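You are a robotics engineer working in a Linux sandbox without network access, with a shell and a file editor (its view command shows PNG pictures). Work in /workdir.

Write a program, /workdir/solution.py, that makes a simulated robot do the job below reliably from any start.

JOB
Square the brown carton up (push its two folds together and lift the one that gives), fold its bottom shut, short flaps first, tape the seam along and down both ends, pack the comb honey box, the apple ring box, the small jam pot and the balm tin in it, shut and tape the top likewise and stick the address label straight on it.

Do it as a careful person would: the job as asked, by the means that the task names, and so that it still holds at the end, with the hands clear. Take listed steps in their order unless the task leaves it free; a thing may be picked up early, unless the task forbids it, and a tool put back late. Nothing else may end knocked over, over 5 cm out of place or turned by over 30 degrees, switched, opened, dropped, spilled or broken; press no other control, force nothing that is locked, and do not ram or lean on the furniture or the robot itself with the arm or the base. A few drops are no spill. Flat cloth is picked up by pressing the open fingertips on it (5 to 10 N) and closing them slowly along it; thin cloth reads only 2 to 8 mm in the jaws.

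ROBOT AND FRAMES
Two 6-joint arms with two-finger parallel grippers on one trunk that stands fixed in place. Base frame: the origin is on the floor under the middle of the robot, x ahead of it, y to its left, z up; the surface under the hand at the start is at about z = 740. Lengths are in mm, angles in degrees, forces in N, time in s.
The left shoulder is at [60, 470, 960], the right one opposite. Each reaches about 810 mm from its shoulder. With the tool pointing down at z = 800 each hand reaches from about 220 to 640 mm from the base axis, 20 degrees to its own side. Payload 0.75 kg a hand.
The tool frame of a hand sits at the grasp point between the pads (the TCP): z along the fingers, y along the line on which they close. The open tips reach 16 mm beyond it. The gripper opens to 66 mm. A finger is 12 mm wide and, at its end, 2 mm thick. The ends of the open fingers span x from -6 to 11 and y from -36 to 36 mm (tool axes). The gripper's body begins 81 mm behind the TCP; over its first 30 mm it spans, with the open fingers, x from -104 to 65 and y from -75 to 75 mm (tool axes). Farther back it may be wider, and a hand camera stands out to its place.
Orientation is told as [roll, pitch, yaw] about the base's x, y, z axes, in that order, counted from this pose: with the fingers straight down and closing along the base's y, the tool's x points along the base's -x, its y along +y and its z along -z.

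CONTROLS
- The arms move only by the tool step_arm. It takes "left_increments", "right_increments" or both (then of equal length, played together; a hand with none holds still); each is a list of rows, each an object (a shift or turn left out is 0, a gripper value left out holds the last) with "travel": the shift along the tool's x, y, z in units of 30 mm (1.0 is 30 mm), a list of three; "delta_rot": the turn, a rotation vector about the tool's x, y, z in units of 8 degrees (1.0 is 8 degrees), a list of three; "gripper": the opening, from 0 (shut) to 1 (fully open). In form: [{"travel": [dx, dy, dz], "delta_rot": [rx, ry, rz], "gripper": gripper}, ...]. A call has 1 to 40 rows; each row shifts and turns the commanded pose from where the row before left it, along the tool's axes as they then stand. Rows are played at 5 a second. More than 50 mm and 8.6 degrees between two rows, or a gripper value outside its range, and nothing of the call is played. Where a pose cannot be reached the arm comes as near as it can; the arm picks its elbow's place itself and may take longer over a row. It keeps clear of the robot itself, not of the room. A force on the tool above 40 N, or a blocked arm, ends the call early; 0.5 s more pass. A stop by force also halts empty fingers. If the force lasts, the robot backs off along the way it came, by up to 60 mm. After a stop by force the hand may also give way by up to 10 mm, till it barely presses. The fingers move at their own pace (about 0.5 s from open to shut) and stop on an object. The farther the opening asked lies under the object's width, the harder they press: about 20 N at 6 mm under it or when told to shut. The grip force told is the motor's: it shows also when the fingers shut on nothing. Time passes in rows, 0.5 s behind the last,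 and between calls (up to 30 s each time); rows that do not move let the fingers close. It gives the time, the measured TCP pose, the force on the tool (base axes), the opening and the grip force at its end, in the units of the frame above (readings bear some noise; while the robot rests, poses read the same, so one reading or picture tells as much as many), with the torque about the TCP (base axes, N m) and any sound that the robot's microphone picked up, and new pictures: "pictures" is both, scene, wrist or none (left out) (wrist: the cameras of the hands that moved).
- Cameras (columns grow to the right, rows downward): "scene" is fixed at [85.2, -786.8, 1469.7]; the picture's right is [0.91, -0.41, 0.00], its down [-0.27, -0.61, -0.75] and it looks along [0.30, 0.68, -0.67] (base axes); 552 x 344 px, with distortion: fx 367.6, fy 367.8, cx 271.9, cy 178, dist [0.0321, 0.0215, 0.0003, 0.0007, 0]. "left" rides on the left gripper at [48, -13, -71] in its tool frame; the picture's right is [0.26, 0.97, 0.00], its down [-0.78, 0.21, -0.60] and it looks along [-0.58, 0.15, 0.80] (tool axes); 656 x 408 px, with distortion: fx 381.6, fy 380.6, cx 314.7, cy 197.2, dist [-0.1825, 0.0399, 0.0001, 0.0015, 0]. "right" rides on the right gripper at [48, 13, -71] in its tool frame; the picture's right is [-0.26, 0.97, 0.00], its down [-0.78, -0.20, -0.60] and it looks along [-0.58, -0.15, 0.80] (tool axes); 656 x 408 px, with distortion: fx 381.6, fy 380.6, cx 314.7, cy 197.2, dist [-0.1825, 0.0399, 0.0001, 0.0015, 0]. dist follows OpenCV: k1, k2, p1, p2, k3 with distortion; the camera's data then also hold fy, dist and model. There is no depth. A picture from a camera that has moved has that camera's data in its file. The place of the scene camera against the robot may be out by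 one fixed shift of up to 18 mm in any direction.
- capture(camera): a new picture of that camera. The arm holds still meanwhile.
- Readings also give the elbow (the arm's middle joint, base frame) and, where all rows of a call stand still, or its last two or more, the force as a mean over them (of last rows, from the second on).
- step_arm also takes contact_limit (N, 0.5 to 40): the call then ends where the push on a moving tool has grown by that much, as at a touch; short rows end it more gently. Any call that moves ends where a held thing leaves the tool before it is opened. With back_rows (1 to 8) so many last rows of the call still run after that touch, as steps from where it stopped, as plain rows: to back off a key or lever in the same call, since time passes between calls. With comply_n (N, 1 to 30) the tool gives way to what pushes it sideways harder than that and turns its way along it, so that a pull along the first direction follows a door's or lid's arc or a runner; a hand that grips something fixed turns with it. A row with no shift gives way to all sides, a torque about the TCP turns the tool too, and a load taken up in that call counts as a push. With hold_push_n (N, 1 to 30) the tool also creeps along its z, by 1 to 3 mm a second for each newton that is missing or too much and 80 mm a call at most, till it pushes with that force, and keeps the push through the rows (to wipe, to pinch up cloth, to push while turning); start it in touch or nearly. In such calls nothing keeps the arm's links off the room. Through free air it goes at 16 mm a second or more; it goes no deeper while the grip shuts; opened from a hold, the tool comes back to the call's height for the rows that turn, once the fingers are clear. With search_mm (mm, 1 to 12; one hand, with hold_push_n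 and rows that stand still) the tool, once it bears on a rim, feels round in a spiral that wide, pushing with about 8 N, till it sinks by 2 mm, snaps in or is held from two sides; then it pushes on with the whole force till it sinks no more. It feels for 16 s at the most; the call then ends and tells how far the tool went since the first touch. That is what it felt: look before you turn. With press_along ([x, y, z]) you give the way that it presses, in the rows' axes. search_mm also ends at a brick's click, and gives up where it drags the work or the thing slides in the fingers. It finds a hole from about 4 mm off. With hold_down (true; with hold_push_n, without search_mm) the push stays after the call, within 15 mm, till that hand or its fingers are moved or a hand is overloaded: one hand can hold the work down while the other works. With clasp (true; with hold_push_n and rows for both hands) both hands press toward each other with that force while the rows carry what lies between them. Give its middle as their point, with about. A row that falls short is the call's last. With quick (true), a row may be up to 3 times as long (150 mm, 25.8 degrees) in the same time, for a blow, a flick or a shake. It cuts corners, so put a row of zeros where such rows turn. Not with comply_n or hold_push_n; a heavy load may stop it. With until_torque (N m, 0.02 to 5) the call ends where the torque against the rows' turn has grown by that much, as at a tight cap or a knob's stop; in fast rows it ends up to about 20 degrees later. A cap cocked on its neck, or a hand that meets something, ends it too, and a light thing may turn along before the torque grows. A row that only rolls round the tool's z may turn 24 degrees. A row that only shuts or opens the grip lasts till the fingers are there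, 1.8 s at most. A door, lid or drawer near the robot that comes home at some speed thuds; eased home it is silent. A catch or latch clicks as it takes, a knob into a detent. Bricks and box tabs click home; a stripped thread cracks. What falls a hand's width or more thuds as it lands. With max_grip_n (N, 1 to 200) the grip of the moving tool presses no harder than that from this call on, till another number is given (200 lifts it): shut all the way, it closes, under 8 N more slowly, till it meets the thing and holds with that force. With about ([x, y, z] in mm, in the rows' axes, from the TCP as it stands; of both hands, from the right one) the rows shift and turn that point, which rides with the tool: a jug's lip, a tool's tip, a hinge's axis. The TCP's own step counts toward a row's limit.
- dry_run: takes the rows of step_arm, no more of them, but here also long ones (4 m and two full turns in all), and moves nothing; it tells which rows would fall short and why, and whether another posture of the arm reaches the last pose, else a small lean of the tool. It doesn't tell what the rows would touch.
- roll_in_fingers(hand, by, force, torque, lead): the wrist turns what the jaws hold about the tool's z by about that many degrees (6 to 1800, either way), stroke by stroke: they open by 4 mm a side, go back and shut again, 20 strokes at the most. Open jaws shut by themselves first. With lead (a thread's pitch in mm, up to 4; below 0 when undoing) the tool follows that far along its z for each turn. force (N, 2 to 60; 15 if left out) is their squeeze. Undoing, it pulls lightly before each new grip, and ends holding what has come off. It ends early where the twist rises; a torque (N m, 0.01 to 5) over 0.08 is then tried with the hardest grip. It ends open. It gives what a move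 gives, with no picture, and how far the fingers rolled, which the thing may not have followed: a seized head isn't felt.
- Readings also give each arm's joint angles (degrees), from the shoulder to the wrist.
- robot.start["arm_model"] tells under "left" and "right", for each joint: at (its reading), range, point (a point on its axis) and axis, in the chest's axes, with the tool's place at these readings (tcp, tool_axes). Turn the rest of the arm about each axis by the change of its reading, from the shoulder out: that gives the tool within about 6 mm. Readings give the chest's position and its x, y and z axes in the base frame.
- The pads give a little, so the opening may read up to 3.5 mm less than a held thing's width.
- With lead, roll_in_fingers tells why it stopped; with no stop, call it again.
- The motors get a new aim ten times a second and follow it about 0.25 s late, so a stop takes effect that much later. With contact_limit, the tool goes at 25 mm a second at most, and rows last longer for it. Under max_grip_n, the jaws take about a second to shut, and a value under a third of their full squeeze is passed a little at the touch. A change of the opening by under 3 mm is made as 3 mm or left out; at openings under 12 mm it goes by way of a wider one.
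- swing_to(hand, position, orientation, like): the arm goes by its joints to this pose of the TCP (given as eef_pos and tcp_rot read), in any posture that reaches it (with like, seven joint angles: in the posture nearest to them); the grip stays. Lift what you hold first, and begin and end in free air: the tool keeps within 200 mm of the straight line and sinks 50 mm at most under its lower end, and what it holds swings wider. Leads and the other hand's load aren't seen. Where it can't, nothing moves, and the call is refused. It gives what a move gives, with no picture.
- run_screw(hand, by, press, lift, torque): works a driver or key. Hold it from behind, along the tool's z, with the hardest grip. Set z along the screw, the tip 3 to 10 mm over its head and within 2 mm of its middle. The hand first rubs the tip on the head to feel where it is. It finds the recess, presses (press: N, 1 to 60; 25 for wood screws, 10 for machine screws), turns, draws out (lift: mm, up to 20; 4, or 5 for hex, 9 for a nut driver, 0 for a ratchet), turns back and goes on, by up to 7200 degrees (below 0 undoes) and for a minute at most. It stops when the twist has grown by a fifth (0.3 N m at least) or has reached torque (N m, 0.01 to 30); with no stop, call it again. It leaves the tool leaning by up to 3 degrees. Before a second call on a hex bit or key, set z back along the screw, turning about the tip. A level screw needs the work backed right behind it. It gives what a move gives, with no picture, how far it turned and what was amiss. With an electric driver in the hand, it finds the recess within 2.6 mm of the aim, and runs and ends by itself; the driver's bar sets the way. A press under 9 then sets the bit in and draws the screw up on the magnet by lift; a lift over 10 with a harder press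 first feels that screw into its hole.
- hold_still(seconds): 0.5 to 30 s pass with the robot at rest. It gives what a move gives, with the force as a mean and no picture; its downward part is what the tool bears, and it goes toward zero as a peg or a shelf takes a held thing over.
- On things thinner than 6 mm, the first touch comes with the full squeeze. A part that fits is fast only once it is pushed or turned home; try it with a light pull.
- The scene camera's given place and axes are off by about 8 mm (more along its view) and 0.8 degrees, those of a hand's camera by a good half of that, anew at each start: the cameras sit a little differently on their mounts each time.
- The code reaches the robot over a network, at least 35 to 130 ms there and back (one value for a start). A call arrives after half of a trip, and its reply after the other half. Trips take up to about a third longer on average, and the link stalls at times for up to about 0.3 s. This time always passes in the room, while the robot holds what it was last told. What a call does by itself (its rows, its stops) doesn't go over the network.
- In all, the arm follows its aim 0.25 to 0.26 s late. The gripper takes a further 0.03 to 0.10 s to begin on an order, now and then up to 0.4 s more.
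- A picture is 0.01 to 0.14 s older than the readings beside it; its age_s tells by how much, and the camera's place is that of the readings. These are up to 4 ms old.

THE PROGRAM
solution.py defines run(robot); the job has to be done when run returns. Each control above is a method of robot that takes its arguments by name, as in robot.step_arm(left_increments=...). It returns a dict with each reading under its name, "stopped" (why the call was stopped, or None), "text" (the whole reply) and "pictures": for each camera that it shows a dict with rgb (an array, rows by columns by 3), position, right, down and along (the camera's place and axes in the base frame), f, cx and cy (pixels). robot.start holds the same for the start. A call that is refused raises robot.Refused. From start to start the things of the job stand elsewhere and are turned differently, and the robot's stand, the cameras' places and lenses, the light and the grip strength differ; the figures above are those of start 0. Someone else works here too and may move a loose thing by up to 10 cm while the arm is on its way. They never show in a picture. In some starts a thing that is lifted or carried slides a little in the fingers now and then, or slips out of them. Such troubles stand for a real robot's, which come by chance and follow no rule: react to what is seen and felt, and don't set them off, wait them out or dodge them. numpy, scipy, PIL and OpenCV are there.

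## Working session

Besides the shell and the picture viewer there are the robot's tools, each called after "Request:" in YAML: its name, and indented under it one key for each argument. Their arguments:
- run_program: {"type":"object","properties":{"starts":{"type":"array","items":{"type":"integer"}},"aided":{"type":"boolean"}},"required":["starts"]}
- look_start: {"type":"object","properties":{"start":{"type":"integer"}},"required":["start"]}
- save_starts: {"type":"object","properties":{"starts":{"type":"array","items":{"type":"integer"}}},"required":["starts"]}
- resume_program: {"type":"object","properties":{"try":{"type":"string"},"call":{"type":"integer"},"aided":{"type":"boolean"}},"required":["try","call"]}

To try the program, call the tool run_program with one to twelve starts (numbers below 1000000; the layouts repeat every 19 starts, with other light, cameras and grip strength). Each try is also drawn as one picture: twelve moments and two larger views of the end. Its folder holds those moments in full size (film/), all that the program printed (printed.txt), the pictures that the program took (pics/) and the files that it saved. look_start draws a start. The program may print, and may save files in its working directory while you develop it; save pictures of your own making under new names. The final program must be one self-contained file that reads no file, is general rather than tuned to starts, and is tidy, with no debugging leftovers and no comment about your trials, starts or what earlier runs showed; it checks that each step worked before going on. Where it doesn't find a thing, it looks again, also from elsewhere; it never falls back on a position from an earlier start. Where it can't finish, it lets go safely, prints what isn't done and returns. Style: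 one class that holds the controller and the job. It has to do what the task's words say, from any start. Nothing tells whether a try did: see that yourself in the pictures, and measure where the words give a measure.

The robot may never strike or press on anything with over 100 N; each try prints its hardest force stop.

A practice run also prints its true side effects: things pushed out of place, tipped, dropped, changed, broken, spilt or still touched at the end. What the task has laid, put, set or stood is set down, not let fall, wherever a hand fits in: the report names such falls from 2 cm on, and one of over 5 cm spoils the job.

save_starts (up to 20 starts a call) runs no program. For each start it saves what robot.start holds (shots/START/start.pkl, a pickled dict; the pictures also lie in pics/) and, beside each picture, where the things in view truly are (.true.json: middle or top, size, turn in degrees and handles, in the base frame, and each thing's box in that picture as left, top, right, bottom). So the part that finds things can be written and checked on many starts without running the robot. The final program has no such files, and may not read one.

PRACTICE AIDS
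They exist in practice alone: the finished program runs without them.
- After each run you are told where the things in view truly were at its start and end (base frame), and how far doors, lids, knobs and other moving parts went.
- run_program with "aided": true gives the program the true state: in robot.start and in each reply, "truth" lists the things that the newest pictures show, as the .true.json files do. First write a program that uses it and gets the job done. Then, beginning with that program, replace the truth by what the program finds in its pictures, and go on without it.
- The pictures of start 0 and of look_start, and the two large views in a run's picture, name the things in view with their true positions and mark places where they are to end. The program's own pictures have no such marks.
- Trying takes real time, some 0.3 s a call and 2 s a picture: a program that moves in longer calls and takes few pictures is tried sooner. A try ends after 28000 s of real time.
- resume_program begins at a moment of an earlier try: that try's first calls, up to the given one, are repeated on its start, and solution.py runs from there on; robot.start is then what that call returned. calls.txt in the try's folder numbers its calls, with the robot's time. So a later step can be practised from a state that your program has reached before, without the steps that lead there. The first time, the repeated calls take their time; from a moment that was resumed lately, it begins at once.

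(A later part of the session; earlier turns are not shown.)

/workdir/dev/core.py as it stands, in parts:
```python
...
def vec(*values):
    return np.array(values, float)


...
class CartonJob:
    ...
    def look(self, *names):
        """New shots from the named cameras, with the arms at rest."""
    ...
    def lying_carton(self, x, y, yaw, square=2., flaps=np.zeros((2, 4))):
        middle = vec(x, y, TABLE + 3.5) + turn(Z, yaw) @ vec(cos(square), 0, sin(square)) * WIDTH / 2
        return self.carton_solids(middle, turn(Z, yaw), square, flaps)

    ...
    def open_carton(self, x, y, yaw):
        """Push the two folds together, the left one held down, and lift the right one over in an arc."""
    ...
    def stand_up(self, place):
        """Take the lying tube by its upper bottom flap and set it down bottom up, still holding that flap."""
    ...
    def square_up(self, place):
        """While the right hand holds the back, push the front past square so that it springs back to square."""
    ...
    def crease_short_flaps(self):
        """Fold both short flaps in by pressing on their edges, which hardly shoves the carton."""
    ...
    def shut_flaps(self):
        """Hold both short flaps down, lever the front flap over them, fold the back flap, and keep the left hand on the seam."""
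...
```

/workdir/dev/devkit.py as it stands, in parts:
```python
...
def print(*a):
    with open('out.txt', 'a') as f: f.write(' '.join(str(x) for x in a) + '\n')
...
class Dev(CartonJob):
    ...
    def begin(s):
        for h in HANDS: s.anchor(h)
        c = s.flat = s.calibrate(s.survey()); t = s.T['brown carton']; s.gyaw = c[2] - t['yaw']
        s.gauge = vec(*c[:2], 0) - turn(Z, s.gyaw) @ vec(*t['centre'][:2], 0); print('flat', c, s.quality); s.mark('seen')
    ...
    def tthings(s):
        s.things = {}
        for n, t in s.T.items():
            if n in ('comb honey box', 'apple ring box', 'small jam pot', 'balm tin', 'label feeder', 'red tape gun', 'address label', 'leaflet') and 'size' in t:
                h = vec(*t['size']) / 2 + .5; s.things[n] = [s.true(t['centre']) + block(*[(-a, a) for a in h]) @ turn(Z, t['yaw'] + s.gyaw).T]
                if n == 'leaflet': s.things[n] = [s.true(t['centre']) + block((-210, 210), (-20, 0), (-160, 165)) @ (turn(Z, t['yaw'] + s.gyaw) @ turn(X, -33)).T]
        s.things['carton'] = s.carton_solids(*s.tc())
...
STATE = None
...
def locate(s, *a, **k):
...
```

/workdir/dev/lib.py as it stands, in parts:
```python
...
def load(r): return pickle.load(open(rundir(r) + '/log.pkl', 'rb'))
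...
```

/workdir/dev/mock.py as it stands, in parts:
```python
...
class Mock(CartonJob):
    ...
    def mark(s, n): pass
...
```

```bash
cd /workdir && cat src/g_stand.py src/h_flaps.py src/i_tape.py; cat dev/try.sh dev/mk.py; cat dev/devkit.py
```

```text
    # ---------------------------------------------------------------- standing the carton up

    def note_carton(self, middle, axes, square, flaps):
        self.carton = SimpleNamespace(middle=middle, axes=axes, square=square, flaps=np.array(flaps, float))
        self.things['carton'] = self.carton_solids(middle, axes, square, self.carton.flaps)

    def note_flaps(self, front, right, back, left):
        carton = self.carton
        self.note_carton(carton.middle, carton.axes, carton.square, [(front, right, back, left), carton.flaps[1]])

    def deck(self, position, axes, opening=None):
        """A pose from the standing carton's frame: x to its right, y to its back, z up from the upper long creases."""
        turned = np.column_stack([self.carton.axes[:, 0], self.carton.axes[:, 2], Z])
        return self.carton.middle + 51 * Z + turned @ position, turned @ axes, opening

    def stand_up(self, place):
        """Take the lying tube by its upper bottom flap and set it down bottom up, still holding that flap."""
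        middle, axes, square = self.carton.middle, self.carton.axes, self.carton.square
        standing = turn(Z, WORK_YAW) @ turn(X, -90)
        slant = 85 * vec(cos(square), 0, sin(square))
        pinch = vec(0, -112, slant[2] + 2)
        corners = np.vstack([block((-120, 120), (-136, 136), [0]) + side * (slant + 3 * Z) for side in (-1, 1)])
        end = vec(*place, TABLE + 136) + standing @ (85 * Z - slant)

        def way(pitch, swing):
            grasp, tilted = frame(turn(Z, swing) @ Y, x=turn(Z, swing) @ X), axes @ turn(X, -pitch)
            poses = [(middle + axes @ pinch - back * (tilted @ grasp)[:, 2], tilted @ grasp, OPEN) for back in (70, 0)]
            for share in np.linspace(0, 1, 7):
                turned, centre = blend(tilted, standing, share), middle + (end - middle) * share
                centre[2] = TABLE + 25 * np.sqrt(share) - (corners @ turned.T)[:, 2].min()
                poses.append((centre + turned @ pinch, turned @ grasp, 0))
            return poses + [(end + standing @ pinch - 2 * Z, standing @ grasp, 0)]

        poses = max((way(pitch, swing) for pitch in (8, 15, 22, 30, 38) for swing in (0, 15, 30, -15)),
                    key=lambda poses: min(10, self.leeway(None, poses, ['carton'])))
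        self.travel('right', *poses[0])
        self.move(right=poses[1], speed=70)
        self.move(right=[(*poses[1][:2], 30), (*poses[2][:2], 16)], speed=60)
        self.grip('right', 0)
        self.move(right=poses[3:-1], speed=90, spin=25)
        self.move(right=poses[-1], speed=35, rest=2)
        self.note_carton(end, standing, square, self.carton.flaps)

    def square_up(self, place):
        """While the right hand holds the back, push the front past square so that it springs back to square."""
        middle, turned = vec(*place, TABLE + 136), turn(Z, WORK_YAW)

        def push(square, off=0):
            return tip(middle + turned @ vec(-124 - 150 * cos(square) - off, 85 - 150 * sin(square), 14), pointing(-90, 25), 0)

        self.travel('left', *push(self.carton.square - 8, 25))
        self.move([push(square) for square in (80, 95, 110, 125)], speed=70, rest=5)
        self.move([push(square) for square in (110, 95, 88)] + [push(88, 30)], speed=60)
        self.grip('right', 40)
        self.move((self.goal_pose('left')[0] + vec(0, 60, 60), None), (self.goal_pose('right')[0] + 80 * Z, None))
        self.note_carton(middle, self.carton.axes, 90, self.carton.flaps)

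    # ---------------------------------------------------------------- shutting the flaps

    @staticmethod
    def on_flap(heading, angle, out, along=0.):
        """A spot on the outside of the upper flap that folds toward heading, out from its crease, in the deck's frame."""
        reach, height = (87, 0) if heading % 180 else (122, -4)
        return turn(Z, heading) @ vec(out * sin(angle) - 2 * cos(angle) - reach, along, out * cos(angle) + 2 * sin(angle) + height)

    def crease_short_flaps(self):
        """Fold both short flaps in by pressing on their edges, which hardly shoves the carton."""
        def both(angle, press):
            slope, overlap = (np.interp(angle, (20, 40, 55, 70, 100), row) for row in ((-16, 0, 15, 25, 33), (26, 24, 22, 20, 18)))
            return [self.deck(*ski(self.on_flap(heading, angle, FLAP, askew) - press * Z, turn(Z, heading) @ turn(Y, slope) @ Z, heading + askew, 40, overlap))
                    for heading, askew in ((0, -12), (180, 0))]

        for hand, pose in zip(HANDS, both(0, -35)):
            self.travel(hand, *pose)
        self.move(*both(0, -6))
        self.move_both([both(angle, press) for angle, press in ((0, 7), (8, 9), (16, 9), (25, 9), (40, 9), (55, 8), (70, 7), (82, 6), (94, 6))], speed=45)
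        self.move_both([both(angle, -4) for angle in (80, 65, 50)] + [both(50, -70)], speed=90)
        self.note_flaps(0, 47, 0, 47)

    def shut_flaps(self):
        """Hold both short flaps down, lever the front flap over them, fold the back flap, and keep the left hand on the seam."""
        def left(spot, press, pitch=42, opening=0, roll=0):
            return self.deck(*tip(spot - press * Z, pointing(-12, pitch, roll), opening, (8, 0, 17)))

        def corner(heading, angle, press, aside=0):
            roll = np.interp(angle, (16, 40, 55), (20, 8, 0))
            spot = self.on_flap(heading + 90, angle, FLAP, 117) - turn(Z, heading) @ vec(0, aside, press)
            return self.deck(*ski(spot, turn(Z, heading) @ turn(X, roll) @ turn(Y, -5) @ Z, heading or -12, 0, 58))

        def lever(spot, press, pitch=68, opening=OPEN):
            return self.deck(*tip(spot - press * Z, pointing(-90, pitch, 90), opening, (3, -opening / 2 - 1, 17)))

        def shorts(angle, press):
            return left(self.on_flap(0, angle, np.interp(angle, (50, 90), (55, 40)), 35), press), lever(self.on_flap(180, angle, 62, 68), press)

        for hand, pose in zip(HANDS, shorts(45, -75)):
            self.travel(hand, *pose)
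        self.move(*shorts(45, -5), speed=90)
        self.move_both([shorts(angle, press) for angle, press in ((60, 2), (75, 6), (90, 10))], speed=50)
        self.move(right=[lever(vec(60, -out, -2), 9, 68, opening) for out, opening in ((76, 56), (83, 46), (85, 38))], speed=25)
        self.move(right=[lever(vec(60, -85, -2), 9, pitch, opening) for pitch, opening in ((65, 30), (61, 22), (56, 14))], speed=25, spin=12)
        self.move(right=lever(vec(60, -85, -2), 9, 38, 14), spin=15)
        self.move([left(vec(-82, 35, 0), -75, 25), corner(0, 44, -25)], speed=90)
        self.move([corner(0, 44, -3), corner(0, 44, 12)], speed=40)
        self.move(right=[lever(vec(60, -out, up), 0, pitch, 44) for out, up, pitch in ((70, 0, 40), (35, 22, 48), (-5, 55, 56), (-20, 95, 70))], speed=70)
        self.move([corner(0, 60, 14), corner(0, 75, 14), corner(0, 90, 14, 14)], speed=50)
        self.move(left(vec(-62, -18, 2), 20, 30), speed=50)
        self.note_flaps(90, 90, 0, 90)
        self.travel('right', *corner(180, 0, -35))
        self.move(right=corner(180, 0, -6))
        self.move(right=[corner(180, angle, 15) for angle in (0, 8, 16, 25, 35, 45)], speed=45)
        self.move(right=[corner(180, angle, 13) for angle in (60, 75)] + [corner(180, 90, 15, 10)], speed=45)
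        self.move([left(vec(-62, -14, 2), 14, 30, 0, 20), left(vec(-62, 0, 2), 14, 30, 28, 20), left(vec(-62, 0, 2), 32, 30, 28)], speed=40)
        self.shift('right', 90 * Z)
        self.note_flaps(90, 90, 90, 90)

    # ---------------------------------------------------------------- taping

    def gun_grasp(self, up, opening, back=0):
        """The pose that takes the lying gun by its handle, so slanted that the gun's weight rests the handle on the hand."""
        x, y, yaw = self.gun
        axes = turn(Z, yaw) @ GUN_GRIP[1]
        return vec(x, y, TABLE + 29 + up) + turn(Z, yaw) @ GUN_GRIP[0] - back * axes[:, 2], axes, opening

    def take_gun(self):
        self.travel('right', *self.gun_grasp(90, 50))
        self.move(right=self.gun_grasp(50, 50), rest=1)
        self.settle('right')
        self.move(right=self.gun_grasp(0, 50), speed=60)
        self.grip('right', 0)
        self.things.pop('red tape gun')
        self.in_hand = GUN_GRIP
        self.load['right'] = [(*(vec(*ball[:3]) - GUN_GRIP[0]) @ GUN_GRIP[1], ball[3]) for ball in GUN_BALLS]
        self.move(right=self.gun_grasp(110, 0), speed=80)

    def roller(self, along, up, lean, across=0):
        """The pose that holds the gun upright over the seam, with its handle leaning to the left and its roller at this spot."""
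        axes = turn(Y, -lean) @ frame(-Y, x=-Z)
        return self.deck(vec(along, across, up) + axes @ (self.in_hand[0] - ROLLER), axes @ self.in_hand[1], 0)
#!/bin/bash
# try.sh eN.py run mark [-v]: build from a mark and dry-run offline
cd /workdir/dev; o=$(python3 mk.py $1 "$2" $3) || exit; echo $o; python3 fake.py "$2" ${o##* } $4 | grep -v '^== mark\|^   carton\|^$'
import sys, pickle, base64, glob
core = ''.join(open(f).read() for f in sorted(glob.glob('/workdir/src/*.py')))
open('/workdir/dev/core.py', 'w').write(core)
if len(sys.argv) == 1: sys.exit()
if sys.argv[1] == 'final':
    open('/workdir/solution.py', 'w').write(core); sys.exit()
src = core + open('/workdir/dev/devkit.py').read() + '\n' + ''.join(open(f).read() for f in sys.argv[1].split(','))
states = {}
for r, name in zip(sys.argv[2::2], sys.argv[3::2]):
    d = sorted(glob.glob(f'/workdir/runs/{r}'))[0]; m = pickle.load(open(d + '/log.pkl', 'rb'))['marks'][name]
    print(d, 'call', pickle.loads(m)['_n']); states[int(d.split('start')[-1].split('_')[0])] = base64.b64encode(m).decode()
if states: src += '\nSTATE = %r.get(startno())\n' % states
compile(src, 's', 'exec')
open('/workdir/solution.py', 'w').write(src)

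import pickle, base64, os, time, traceback
np.set_printoptions(precision=1, suppress=True, linewidth=220)
def print(*a):
    with open('out.txt', 'a') as f: f.write(' '.join(str(x) for x in a) + '\n')
def startno(): return int(os.getcwd().split('start')[-1].split('_')[0].split('/')[0])
def cs(a): return np.cos(np.radians(a))
def sn(a): return np.sin(np.radians(a))
def RPY(*a): return Rotation.from_euler('xyz', a, degrees=True).as_matrix() @ TOOL_DOWN
class Proxy:
    def __init__(s, robot): s.r = robot; s.start = robot.start; s.Refused = robot.Refused; s.n = 0; s.log = []; s.T = {}; s.note(robot.start, 'start', {}, 0); s.job = None
    def note(s, rep, name, kw, inc=1):
        s.n += inc
        for t in rep.get('truth') or []: s.T[t['name'].replace('brown carton ', '')] = {**t, '_n': s.n}
        s.log.append(dict(n=s.n, call=name, kw={k: (len(v) if k.endswith('ments') else v) for k, v in kw.items()}, rep={k: v for k, v in rep.items() if k not in ('pictures', 'truth', 'arm_model')}, T=dict(s.T)))
        for c, p in (rep.get('pictures') or {}).items(): cv2.imwrite(f'c{s.n:03d}_{c}.jpg', p['rgb'][..., ::-1], [1, 95])
        return rep
    def __getattr__(s, name): return lambda **kw: s.note(getattr(s.r, name)(**kw), name, kw)
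class Dev(CartonJob):
    show = ''
    def __init__(s, robot):
        s.shots = []; s.marks = {}
        if not STATE: super().__init__(Proxy(robot))
        else:
            s.robot = Proxy(robot)
            st = pickle.loads(base64.b64decode(STATE)); s.robot.n = st.pop('_n'); s.robot.T = {**{k: {**t, '_n': -1} for k, t in st.pop('_T').items()}, **s.robot.T}; s.__dict__.update(st)
            s.reading.update(robot.start); s.__dict__.setdefault('load', {h: [] for h in HANDS})
            s.stand = s.boxes([block((-300, 150), (-620, 620), (700, 805)), block((-160, -40), (-60, 60), (800, 1800))]); s.tthings()
    @property
    def T(s): return s.robot.T
    def mark(s, name):
        st = {k: v for k, v in s.__dict__.items() if k not in ('robot', 'shots', 'marks', 'reading', 'tc')}
        st['reading'] = {k: v for k, v in s.reading.items() if k not in ('pictures', 'truth', 'arm_model', 'text')}
        s.marks[name] = pickle.dumps({**st, '_n': s.robot.n, '_T': s.T}); print(f'== mark {name} at call {s.robot.n}')
    def develop(s, *a):
        s.shots.append(dict(args=a, n=s.robot.n, T=dict(s.T))); return super().develop(*a)
    def W(s):
        c = [(T['_n'], 180 - T['now'] if k == 'back wall' else T['now']) for k, T in s.T.items() if k.endswith(' wall')]
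        return 65.4 if fake() and max(c)[1] > 132 else round(max(c)[1], 1)
    def status(s):
        T = s.T; o = ''
        if 'C' in s.show and 'brown carton' in T: t = T['brown carton']; m, R = s.tc()[:2]; o += f"C{m.round().astype(int)} y{np.degrees(np.arctan2(R[1, 0], R[0, 0])):.0f} t{np.degrees(np.arccos(np.abs(R[2]).max())):.0f} W{s.W():.0f} "
        if 'G' in s.show and 'red tape gun' in T: t = T['red tape gun']; o += f"G{t['centre']} y{t['yaw']} t{t['tilt']} h{t['handles'][0]} "
        for e in ('bottom', 'top'):
            if e[0] in s.show: o += e[0] + '[' + ' '.join(f"{w[0]}{T[f'{w} {e} flap']['now']:.0f}" for w in ('left', 'right', 'front', 'back') if f'{w} {e} flap' in T) + '] '
        return o
    def anchor(s, h):
        s.why = s.reading.get('stopped') or ' '.join(l[30:] for l in s.reading['text'].split('\n') if 'out of reach' in l) or getattr(s, 'why', None); super().anchor(h)
    def play(s, tracks, **kw):
        s.why = None; n0 = len(s.robot.log); ok = super().play(tracks, **kw); s.why = s.why or next((x["rep"]["stopped"][8:60] for x in s.robot.log[n0:] if x["rep"].get("stopped")), None); L = s.reading; o = f"#{s.robot.n} {L['clock']:.0f}s "
        s.robot.log[-1].update(aim=dict(s.aim), goal=dict(s.goal), drift=dict(s.drift), trim=dict(s.trim), offset=dict(s.offset), tracks={h: np.array([t[0] for t in tr]) for h, tr in tracks.items()})
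        for h in tracks:
            p = s.pose(h)[0]; o += f"{h[0].upper()}{p.round().astype(int)} e{(p - s.goal_pose(h)[0]).round().astype(int)} F{s.force(h).round().astype(int)} g{s.opening(h):.0f} "
        o = ' '.join((o + (s.status() if kw.get('pictures') else '')).replace('.0,', ',').replace('.0]', ']').replace('.0 ', ' ').split()).replace('[ ', '[')
        extra = [l for l in L['text'].split('\n') if any(w in l for w in ('short', 'sound', 'clear of', 'slid', 'left the'))]
        if ok and getattr(s, 'quiet', 0) and not kw.get("pictures") and not extra and not s.why: return ok
        print(o + (f" STOP {s.why[:110]}" if s.why else '') + (' ' + ' '.join(extra)[:160] if extra else '')); return ok
    def begin(s):
        for h in HANDS: s.anchor(h)
        c = s.flat = s.calibrate(s.survey()); t = s.T['brown carton']; s.gyaw = c[2] - t['yaw']
        s.gauge = vec(*c[:2], 0) - turn(Z, s.gyaw) @ vec(*t['centre'][:2], 0); print('flat', c, s.quality); s.mark('seen')
    def true(s, p): return turn(Z, s.gyaw) @ vec(*p) + s.gauge
    def tpose(s, name): t = s.T[name]; return s.true(t['centre']), turn(Z, t['yaw'] + s.gyaw)
    def tc(s):
        """true carton: middle, axes, square, flaps"""
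        T = s.T; sides = ('front', 'right', 'back', 'left'); sq = s.W()
        fl = np.array([[T.get(f'{w} {e} flap', {}).get('now', 0) for w in sides] for e in ('bottom', 'top')])
        so = s.carton_solids(vec(0, 0, 0), np.eye(3), sq, fl); names = [n for w in sides for n in ('brown carton' if w == 'front' else w + ' wall', w + ' bottom flap', w + ' top flap')]
        for back in (0, 1, 2, 3, 5, 99):
            top = max(T[n]['_n'] for n in names if n in T); use = [(x.mean(0), s.true(T[n]['centre'])) for n, x in zip(names, so) if n in T and T[n]['_n'] >= top - back]
            if len(use) > 3: break
        a, b = map(np.array, zip(*use)); R = Rotation.align_vectors(b - b.mean(0), a - a.mean(0))[0].as_matrix()
        return b.mean(0) - R @ a.mean(0), R, sq, fl
    def pc(s):
        m, R, sq, fl = s.tc(); s.things['carton'] = s.carton_solids(m, R, sq, fl); print(f'   carton {m.round()} yaw {np.degrees(np.arctan2(R[1, 0], R[0, 0])):.1f} v {R[:, 1].round(2).tolist()} sq {sq} flaps(f r b l) {fl.round().astype(int).tolist()}'); return m, R, sq, fl
    def tthings(s):
        s.things = {}
        for n, t in s.T.items():
            if n in ('comb honey box', 'apple ring box', 'small jam pot', 'balm tin', 'label feeder', 'red tape gun', 'address label', 'leaflet') and 'size' in t:
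                h = vec(*t['size']) / 2 + .5; s.things[n] = [s.true(t['centre']) + block(*[(-a, a) for a in h]) @ turn(Z, t['yaw'] + s.gyaw).T]
                if n == 'leaflet': s.things[n] = [s.true(t['centre']) + block((-210, 210), (-20, 0), (-160, 165)) @ (turn(Z, t['yaw'] + s.gyaw) @ turn(X, -33)).T]
        s.things['carton'] = s.carton_solids(*s.tc())
    def go(s, left=None, right=None, **kw):
        s.move_joints(*[None if t is None else [inverse(h, *w[:2]) for w in (t if isinstance(t, list) else [t])] for h, t in zip(HANDS, (left, right))], **kw)
    def view(s, h, eye, target, up=None, off=10):
        best = None; d = unit(vec(*target) - eye)
        for a in range(0, 360, 10):
            R = frame(d, y=vec(.01, .02, 1)) @ turn(Z, a) @ turn(X, -off) @ s.mount[h][1].T; q = inverse(h, eye - R @ s.mount[h][0], R)
            if joint_margin(q) > 6:
                c = np.abs(q - s.goal[h])[3:].sum() + 4 * max(0, 900 - min(x[:, 2].min() for x in s.hand_solids(h, q, 66)))
                if best is None or c < best[0]: best = c, q
        if best is None: return print('no view')
        s.move_joints(**{h: best[1]}, opening=OPEN); return s.look(h)[0]
    def dump(s):
        pickle.dump(dict(log=s.robot.log, marks=s.marks, shots=s.shots, mount=s.mount, balance=s.balance, offset=s.offset, mount_error=s.mount_error), open('log.pkl', 'wb'))
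STATE = None
def run(robot):
    s = Dev(robot)
    try: exp(s)
    except Exception: print(traceback.format_exc()[-1200:])
    finally: s.dump()

def fake(): return 'fake' in os.getcwd()
def why(s, **poses):
    o = {}; B = []
    for h, p in poses.items():
        q = inverse(h, *p[:2])
        if q is None: o[h] = None; continue
        b = s.arm_balls(h, q, (p[2] if len(p) > 2 and p[2] is not None else s.opening(h))); B.append(b)
        o[h] = dict(q=q.round().astype(int).tolist(), stand=round(s.gap(b, s.stand) - 38), **{k: (round(s.gap(b[:8], s.boxes(v))), round(s.gap(b[8:], s.boxes(v)))) for k, v in s.things.items() if s.gap(b, s.boxes(v)) < 30})
    if len(B) == 2: d = np.linalg.norm(B[0][:, None, :3] - B[1][None, :, :3], axis=2) - B[0][:, 3:] - B[1][:, 3]; o['apart'] = round(d.min()), tuple(int(x) for x in np.unravel_index(d.argmin(), d.shape))
    print(o)
def locate(s, *a, **k):
    s.look('left', 'right', 'scene')
    if fake() and hasattr(s, 'carton'): return
    m, R, sq, fl = s.tc()
    if abs(R[2, 1]) > .8:
        u = R[:, 0] * (1 if R[1, 0] < 0 else -1); order = [0, 1, 2, 3]
        if R[1, 0] > 0: fl = fl[:, [2, 3, 0, 1]]
        if R[2, 1] > 0: fl = fl[::-1][:, [2, 1, 0, 3]]; sq = 180 - sq
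        u = unit(u * (1, 1, 0)); R = np.column_stack([u, -Z, np.cross(Z, u)])
    s.note_carton(m, R, sq, fl); print(f'   carton {m.round()} yaw {np.degrees(np.arctan2(R[1, 0], R[0, 0])):.1f} sq {sq} flaps(f r b l) {fl.round().astype(int).tolist()}')
Dev.locate = locate
```

```bash
cd /workdir && cat dev/e16.py; echo ------; cat dev/e19.py; echo -----; cat dev/x.py; echo ----; cat dev/fake.py; echo ----; cat dev/mock.py; echo ----; cat dev/o.sh; cat dev/lib.py; cat dev/t20.py
```

```text
def exp(s):
    s.show = 'Cb'; s.quiet = True; s.things.pop('carton'); s.locate(); place = vec(350, -215)
    s.shift('left', vec(0, 120, 120)); s.stand_up(place); s.mark('stood'); s.square_up(place); s.locate(); s.mark('square')
    s.crease_short_flaps(); s.locate(); s.mark('creased'); s.shut_flaps(); s.locate(); s.mark('shut')
------
def gunpose(s):
    p, G = s.tpose('red tape gun'); s.gun = vec(*p[:2], np.degrees(np.arctan2(G[1, 0], G[0, 0])))
def deckof(s):
    m, R = s.tc()[:2]; u = R[:, 0] * -np.sign(R[1, 0]); return m + 51 * Z, np.column_stack([u, np.cross(Z, u), Z])
def truegun(s):
    t = s.T['red tape gun']; c = s.true(t['centre']); h = s.true(t['handles'][0]); yaw = t['yaw'] + s.gyaw; tp, tR = s.pose('right')
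    from scipy.optimize import least_squares
    G0 = tR @ s.in_hand[1].T
    def f(r):
        G = turn(r, 1) @ G0
        return np.r_[c + G @ vec(-94, -17, 0) - h, 1.5 * (np.degrees(np.arccos(np.clip(G[2, 2], -1, 1))) - t['tilt']), .3 * (G[:, 1] - tR[:, 1]) * 57]
    G = turn(least_squares(f, np.zeros(3)).x, 1) @ G0
    return c, G
def rep(s, tag=''):
    known = ('wall', 'flap', 'box', 'pot', 'tin', 'feeder', 'leaflet', 'carton', 'inside')
    new = {k: {a: b for a, b in t.items() if a not in ('name', 'box', '_n', 'foot_top_z')} for k, t in s.T.items() if not any(k.endswith(x) for x in known) and k not in ('red tape gun', 'address label') and t['_n'] >= s.robot.n - 1}
    tp, tR = s.pose('right'); c, G = truegun(s); o, D = deckof(s)
    print('  ', tag, 'roller', (D.T @ (c + G @ ROLLER - o)).round(), 'tcp in gun', (G.T @ (tp - c)).round(), 'turn', turn_vector(G.T @ tR @ GUN_GRIP[1].T).round(), 'F', s.force('right').round(), 'M', s.reading['right_moment'], 'e', (tp - s.goal_pose('right')[0]).round(), 'n', s.robot.n, new or '')
def step(s, *a, **k):
    s.move(right=[s.roller(*x) for x in a], **{'speed': 40, **k}); s.look('left', 'scene'); rep(s, a[-1])

def regrip(s):
    c, G = truegun(s); tp, tR = s.pose('right'); s.in_hand = G.T @ (tp - c), G.T @ tR
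-----
def exp(s):
    s.show = 'Cb'; s.quiet = True; s.things.pop('red tape gun', None); s.view('left', vec(470, 50, 975), vec(350, -130, 915))
    step(s, (-128, 20, 28), (-146, 5, 33), (-146, -15, 34), speed=25); step(s, (-120, -15, 38), (-90, -15, 48), speed=25); step(s, (-80, -15, 52), speed=25);  step(s, (-72, -40, 54), speed=25); step(s, (-60, -40, 54), speed=100); step(s, (-100, -40, 45), speed=25);  step(s, (-130, -40, 35), speed=25); step(s, (-160, -40, 25), speed=25)
----
"""kinematic dry run of solution.py: python3 fake.py runglob call"""
import sys, os, pickle, glob, numpy as np, cv2, runpy, shutil
from core import *
d = sorted(glob.glob('/workdir/runs/' + sys.argv[1]))[0]; D = pickle.load(open(d + '/log.pkl', 'rb')); L = [l for l in D['log'] if l['n'] == int(sys.argv[2])][0]
k = d.split('start')[-1]; w = f'/tmp/fake_start{k}'; shutil.rmtree(w, ignore_errors=True); os.makedirs(w); os.chdir(w)
pics = {x['args'][0]: x['args'][1] for x in pickle.load(open('/workdir/runs/011_start24/log.pkl', 'rb'))['shots']}
for x in D['shots']:
    if x['n'] <= L['n'] or x['args'][0] not in pics: pics[x['args'][0]] = x['args'][1]
class Robot:
    class Refused(Exception): pass
    def __init__(s):
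        s.r = dict(L['rep']); s.r['pictures'] = pics; s.r['text'] = ''; s.r['stopped'] = None; s.start = dict(s.r)
        s.P = {h: (vec(*s.r[h + '_eef_pos']), Rotation.from_euler('xyz', s.r[h + '_tcp_rot'], degrees=True).as_matrix() @ TOOL_DOWN) for h in HANDS}
        if 'aim' in L: s.P = dict(L['aim'])
    def out(s):
        for h in HANDS:
            q = inverse(h, *s.P[h], vec(*s.r[h + '_joint angles'])[[0, 1, 3, 4, 5, 6]]); q = q - CartonJob.lead(h, q, 0); p, R = forward(h, q)
            s.r[h + '_eef_pos'] = p.tolist(); s.r[h + '_tcp_rot'] = Rotation.from_matrix(R @ TOOL_DOWN).as_euler('xyz', degrees=True).tolist(); s.r[h + '_joint angles'] = list(np.insert(q, 2, 0))
        return dict(s.r)
    def step_arm(s, **kw):
        for h in HANDS:
            for row in kw.get(h + '_increments', []):
                p, R = s.P[h]; s.P[h] = p + R @ vec(*row['travel']) * 30, R @ turn(vec(*row['delta_rot']), 8)
                if 'gripper' in row: s.r[h + '_grip_width'] = row['gripper'] * 66
        s.r['clock'] += .5 + .2 * max(len(kw.get(h + '_increments', [])) for h in HANDS); return s.out()
    def swing_to(s, hand, position, orientation, like=None):
        s.P[hand] = vec(*position), Rotation.from_euler('xyz', orientation, degrees=True).as_matrix() @ TOOL_DOWN; return s.out()
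    def __getattr__(s, n): return lambda **kw: s.out()
runpy.run_path('/workdir/solution.py')['run'](Robot())
print(''.join(l[:200] for l in open('out.txt') if not l.startswith('#') or '-v' in sys.argv))
----
from lib import *
import traceback
class Mock(CartonJob):
    """records joint tracks, no robot"""
    def __init__(s):
        s.load = {h: [] for h in HANDS}; s.stand = s.boxes([block((-300, 150), (-620, 620), (700, 805)), block((-160, -40), (-60, 60), (800, 1800))]); s.in_hand = GUN_GRIP
        s.offset = {h: np.zeros(6) for h in HANDS}; s.goal = {h: vec(*REST[h]) for h in HANDS}; s.reading = {h + '_grip_width': 66 for h in HANDS}; s.things = {}; s.rec = []; s.tag = ''; s.jump = True
    def read_joints(s, h): return s.goal[h]
    def settle(s, *a, **k): pass
    def mark(s, n): pass
    def travel(s, h, p, R, opening=None, **k):
        if not s.jump: return super().travel(h, p, R, opening, **k)
        q = inverse(h, p, R)
        if joint_margin(q) < 0: raise RuntimeError(f'{h} cannot reach {p.round()}')
        return s.play({h: [(q, opening)]})
    def play(s, tracks, **k):
        line = next((f.lineno for f in traceback.extract_stack()[::-1] if f.name not in ('play', 'move', 'move_both', 'travel', 'shift', 'grip', 'move_joints')), 0)
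        for step in zip(*tracks.values()):
            for h, (q, o) in zip(tracks, step):
                s.goal[h] = q
                if o is not None: s.reading[h + '_grip_width'] = o
            s.rec.append((line, dict(s.goal), {h: s.opening(h) for h in HANDS}, list(tracks), {h: list(s.load[h]) for h in HANDS}, dict(s.things)))
        return True
    def worst(s, every=2):
        W = {}; keep = s.load
        for line, Q, O, moved, load, things in s.rec[::every]:
            s.load = load; B = {h: s.arm_balls(h, Q[h], O[h]) for h in HANDS}; a, b = B.values()
            v = {'apart': (np.linalg.norm(a[:, None, :3] - b[None, :, :3], axis=2) - a[:, 3:] - b[:, 3]).min() - 20}
            for h in moved:
                q = Q[h]; c = h[0]; v.update({c + 'lim': joint_margin(q) - 3, c + 'q3': q[2] - 22, c + 'q5': q[4] - 10, c + 'stand': s.gap(B[h], s.stand) - 38, c + 'table': (B[h][8:21, 2] - B[h][8:21, 3]).min() - TABLE - 5})
                for n, so in things.items():
                    if n != 'carton': v[c + n[:9]] = s.gap(B[h], s.boxes(so))
            for k, x in v.items():
                if k not in W or x < W[k][0]: W[k] = (x, line)
        s.load = keep; s.rec = []
        return ' '.join(f'{k}={x:.0f}@{l}' for k, (x, l) in sorted(W.items(), key=lambda i: i[1][0]) if x < 15)
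    def attempt(s, f, *a):
        try: f(*a); return s.worst()
        except RuntimeError as e:
            s.rec = []; return 'FAIL ' + str(e) + ' @' + str([f.lineno for f in traceback.extract_tb(e.__traceback__)][1:3])
def standing(c, yaw, dz, flaps=0):
    s = Mock(); s.note_carton(vec(*c, dz - 51), turn(Z, yaw) @ turn(X, -90), 90, [[flaps] * 4, [0 if dz > 900 else 90] * 4]); return s
----
#!/bin/bash
# print out.txt of the newest run(s)
n=$(ls /workdir/runs | tail -1 | cut -c1-3); for d in /workdir/runs/${1:-$n}_*; do echo "-- $d"; cut -c1-${W:-200} $d/out.txt; done
from core import *
import pickle, glob, sys, time
np.set_printoptions(precision=1, suppress=True, linewidth=220)
def rundir(r): return sorted(glob.glob(f'/workdir/runs/{r}'))[-1]
def load(r): return pickle.load(open(rundir(r) + '/log.pkl', 'rb'))
def RPY(*a): return Rotation.from_euler('xyz', a, degrees=True).as_matrix() @ TOOL_DOWN
def offline(r, mark=None, calibrated=True, ns=None):
    D = load(r); s = CartonJob.__new__(CartonJob); s.mount = D['mount']; s.balance = D.get('balance') or {h: np.ones(3) for h in HANDS + ('scene',)}
    if mark: s.__dict__.update(pickle.loads(D['marks'][mark]))
    s.offset = D['offset'] if calibrated else {h: np.zeros(6) for h in HANDS}
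    s.mount_error = D['mount_error'] if calibrated else {h: np.zeros(6) for h in HANDS + ('scene',)}
    shots = []
    for x in D['shots']:
        if ns is not None and x['n'] not in ns: continue
        if 'args' not in x:
            x['args'] = (x['name'], dict(rgb=x['rgb'], f=x['focal'][0], fy=x['focal'][1], cx=x['middle'][0], cy=x['middle'][1], dist=x['dist'], position=x['given'][0], right=x['given'][1][:, 0], down=x['given'][1][:, 1], along=x['given'][1][:, 2]), x['joints'], x['openings'])
        sh = s.develop(*x['args']); sh.n = x['n']; sh.T = x['T']; shots.append(sh)
    return s, shots, D
def save(im, f='m'): cv2.imwrite(f'/workdir/v/{f}.png', np.clip(im, 0, 255).astype(np.uint8)[..., ::-1] if im.ndim == 3 else np.clip(im, 0, 255).astype(np.uint8))
def tile(ims, cols, scale=1.):
    ims = [cv2.resize(i, None, fx=scale, fy=scale, interpolation=cv2.INTER_AREA if scale < 1 else cv2.INTER_CUBIC) for i in ims]
    H = max(i.shape[0] for i in ims); W = max(i.shape[1] for i in ims); o = np.zeros((H * -(-len(ims) // cols), W * cols, 3), np.uint8)
    for j, i in enumerate(ims): o[j // cols * H:j // cols * H + i.shape[0], j % cols * W:j % cols * W + i.shape[1]] = i if i.ndim == 3 else i[..., None]
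    return o
def rq(rep, h):
    r = vec(*rep[h + '_joint angles'])[[0, 1, 3, 4, 5, 6]]; return inverse(h, vec(*rep[h + '_eef_pos']), RPY(*rep[h + '_tcp_rot']), r)
def draw(s, sh, solids, col=(255, 0, 255)):
    im = sh.rgb.clip(0, 255).astype(np.uint8).copy()
    if hasattr(sh, 'seen'): im[~sh.seen] //= 2
    for so in solids:
        cs, _ = cv2.findContours(s.outline(sh, [so]), cv2.RETR_EXTERNAL, cv2.CHAIN_APPROX_SIMPLE); cv2.drawContours(im, cs, -1, col, 1)
    cv2.putText(im, f'{sh.n} {sh.name}', (5, 20), 0, .7, (255, 255, 0), 2); return im
from mock import *
import itertools
from multiprocessing import Pool
GUN = [block((-17, 93), (-48, 63), (-31, 33)), block((93, 154), (-63, 5), (-31, 31)), block((-154, -17), (-30, -4), (-20, 20))]
def gunsolids(pose):
    G = pose[1] @ GUN_GRIP[1].T; o = pose[0] - G @ GUN_GRIP[0]; return [o + b @ G.T for b in GUN]
path = [(0, 8, 12), (-60, 8, 18), (-112, 10, 30), (-140, 15, 38), (-146, -10, 45), (-130, -50, 47)]
def one(a):
    c, yaw = a; o = f'{c} {yaw}'
    for dz in (927, 842):
        s = standing(c, yaw, dz, 90); P = [s.roller(*p) for p in path]; Q = [inverse('right', *p[:2]) for p in P]
        if any(q is None for q in Q): return o + ' right fails'
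        RB = np.vstack([s.arm_balls('right', q, 22) for q in Q]); GB = s.boxes([b for p in P for b in gunsolids(p)]); CB = s.obstacles(); res = []
        for u, w, hd, pi, ro in itertools.product((-70,), (68,), range(-45, -9, 5), (15, 25, 35), (-120, -60, -30, 0, 30, 60, 120, 150)):
            p = s.deck(*tip(vec(u, w, 2), pointing(hd, pi, ro), 0)); q = inverse('left', *p[:2])
            if joint_margin(q) < 5: continue
            b = s.arm_balls('left', q, 0); ap = (np.linalg.norm(b[:, None, :3] - RB[None, :, :3], axis=2) - b[:, 3:] - RB[:, 3]).min() - 20
            v = (q[2] - 25, s.gap(b, GB), ap, s.gap(b[8:], CB) + 5, (b[8:, 2] - b[8:, 3]).min() - TABLE); res.append((round(min(v)), hd, pi, ro))
        res.sort(key=lambda r: -r[0]); o += f' | rq3 {min(q[2] for q in Q):.0f} {res[:1]}'
    return o
with Pool() as p: print('\n'.join(p.map(one, [((x, y), yaw) for yaw in (-82, -76, -70) for x in (345, 400) for y in (-170, -200, -230, -260)])))
```

View /workdir/start0/pics/000_scene.png

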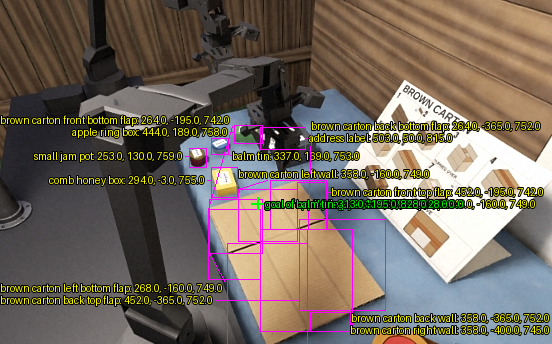

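```bash
cd /workdir && cat > dev/e20.py <<'EOF'
def exp(s):
    s.show = 'Cb'; s.quiet = True
    if not STATE: s.begin()
    s.tthings(); s.things['carton'] = s.lying_carton(*s.flat)
    s.open_carton(*s.flat); s.locate(); s.mark('open'); place = vec(385, -205)
    s.stand_up(place); s.look('scene'); s.mark('stood'); s.square_up(place); s.locate(); s.mark('square')
    s.crease_short_flaps(); s.locate(); s.mark('creased'); s.shut_flaps(); s.locate(); s.mark('shut')
EOF
cd dev; python3 - <<'EOF'
import pickle,glob
for d in sorted(glob.glob('/workdir/runs/*/log.pkl')):
    try: print(d[14:-8], list(pickle.load(open(d,'rb'))['marks']))
    except Exception as e: print(d, e)
EOF
```

```text
/workdir/runs/004_start5/log.pkl list indices must be integers or slices, not str
/workdir/runs/005_start24/log.pkl list indices must be integers or slices, not str
/workdir/runs/005_start43/log.pkl list indices must be integers or slices, not str
/workdir/runs/005_start5/log.pkl list indices must be integers or slices, not str
/workdir/runs/006_start24/log.pkl list indices must be integers or slices, not str
/workdir/runs/006_start43/log.pkl list indices must be integers or slices, not str
/workdir/runs/006_start5/log.pkl list indices must be integers or slices, not str
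/workdir/runs/007_start24/log.pkl list indices must be integers or slices, not str
/workdir/runs/007_start43/log.pkl list indices must be integers or slices, not str
/workdir/runs/007_start5/log.pkl list indices must be integers or slices, not str
/workdir/runs/008_start24/log.pkl list indices must be integers or slices, not str
/workdir/runs/008_start43/log.pkl list indices must be integers or slices, not str
/workdir/runs/008_start5/log.pkl list indices must be integers or slices, not str
/workdir/runs/008_start9/log.pkl list indices must be integers or slices, not str
009_start0 ['seen']
009_start1 ['seen']
009_start2 ['seen']
009_start3 ['seen']
009_start4 ['seen']
009_start5 ['seen']
009_start6 ['seen']
009_start7 ['seen']
009_start8 ['seen']
009_start9 ['seen']
010_start24 ['seen', 'sq']
010_start43 ['seen', 'gun']
010_start5 ['seen', 'sq']
011_start100 ['seen', 'sq']
011_start24 ['seen', 'sq']
011_start43 ['seen', 'gun']
011_start5 ['seen', 'sq']
011_start62 ['seen', 'sq']
011_start81 ['seen', 'sq']
012_start24 ['o135', 'o155', 'o170']
014_start43 ['gun']
015_start24 []
016_start24 []
017_start24 ['up']
018_start24 ['square', 'shorts']
019_start24 ['square', 'shorts']
020_start24 ['shorts']
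021_start24 ['long-1', 'long1']
022_start24 ['half', 'held', 'back']
023_start24 ['stood', 'square', 'creased']
024_start24 ['pincer', 'front', 'longs', 'shut']
025_start24 ['pincer', 'front', 'longs', 'shut']
026_start24 ['pincer', 'front', 'longs', 'shut']
027_start24 ['gun', 'half']
028_start24 ['gun', 'half']
029_start24 []
030_start24 []
031_start24 ['half']
032_start24 ['edge']
033_start24 ['cut']
034_start24 ['cut']
035_start24 []
```

```bash
cd /workdir && dev/try.sh e20.py 011_start24 seen; cd dev; python3 mk.py e20.py
```

```text
/workdir/runs/011_start24 call 10
```

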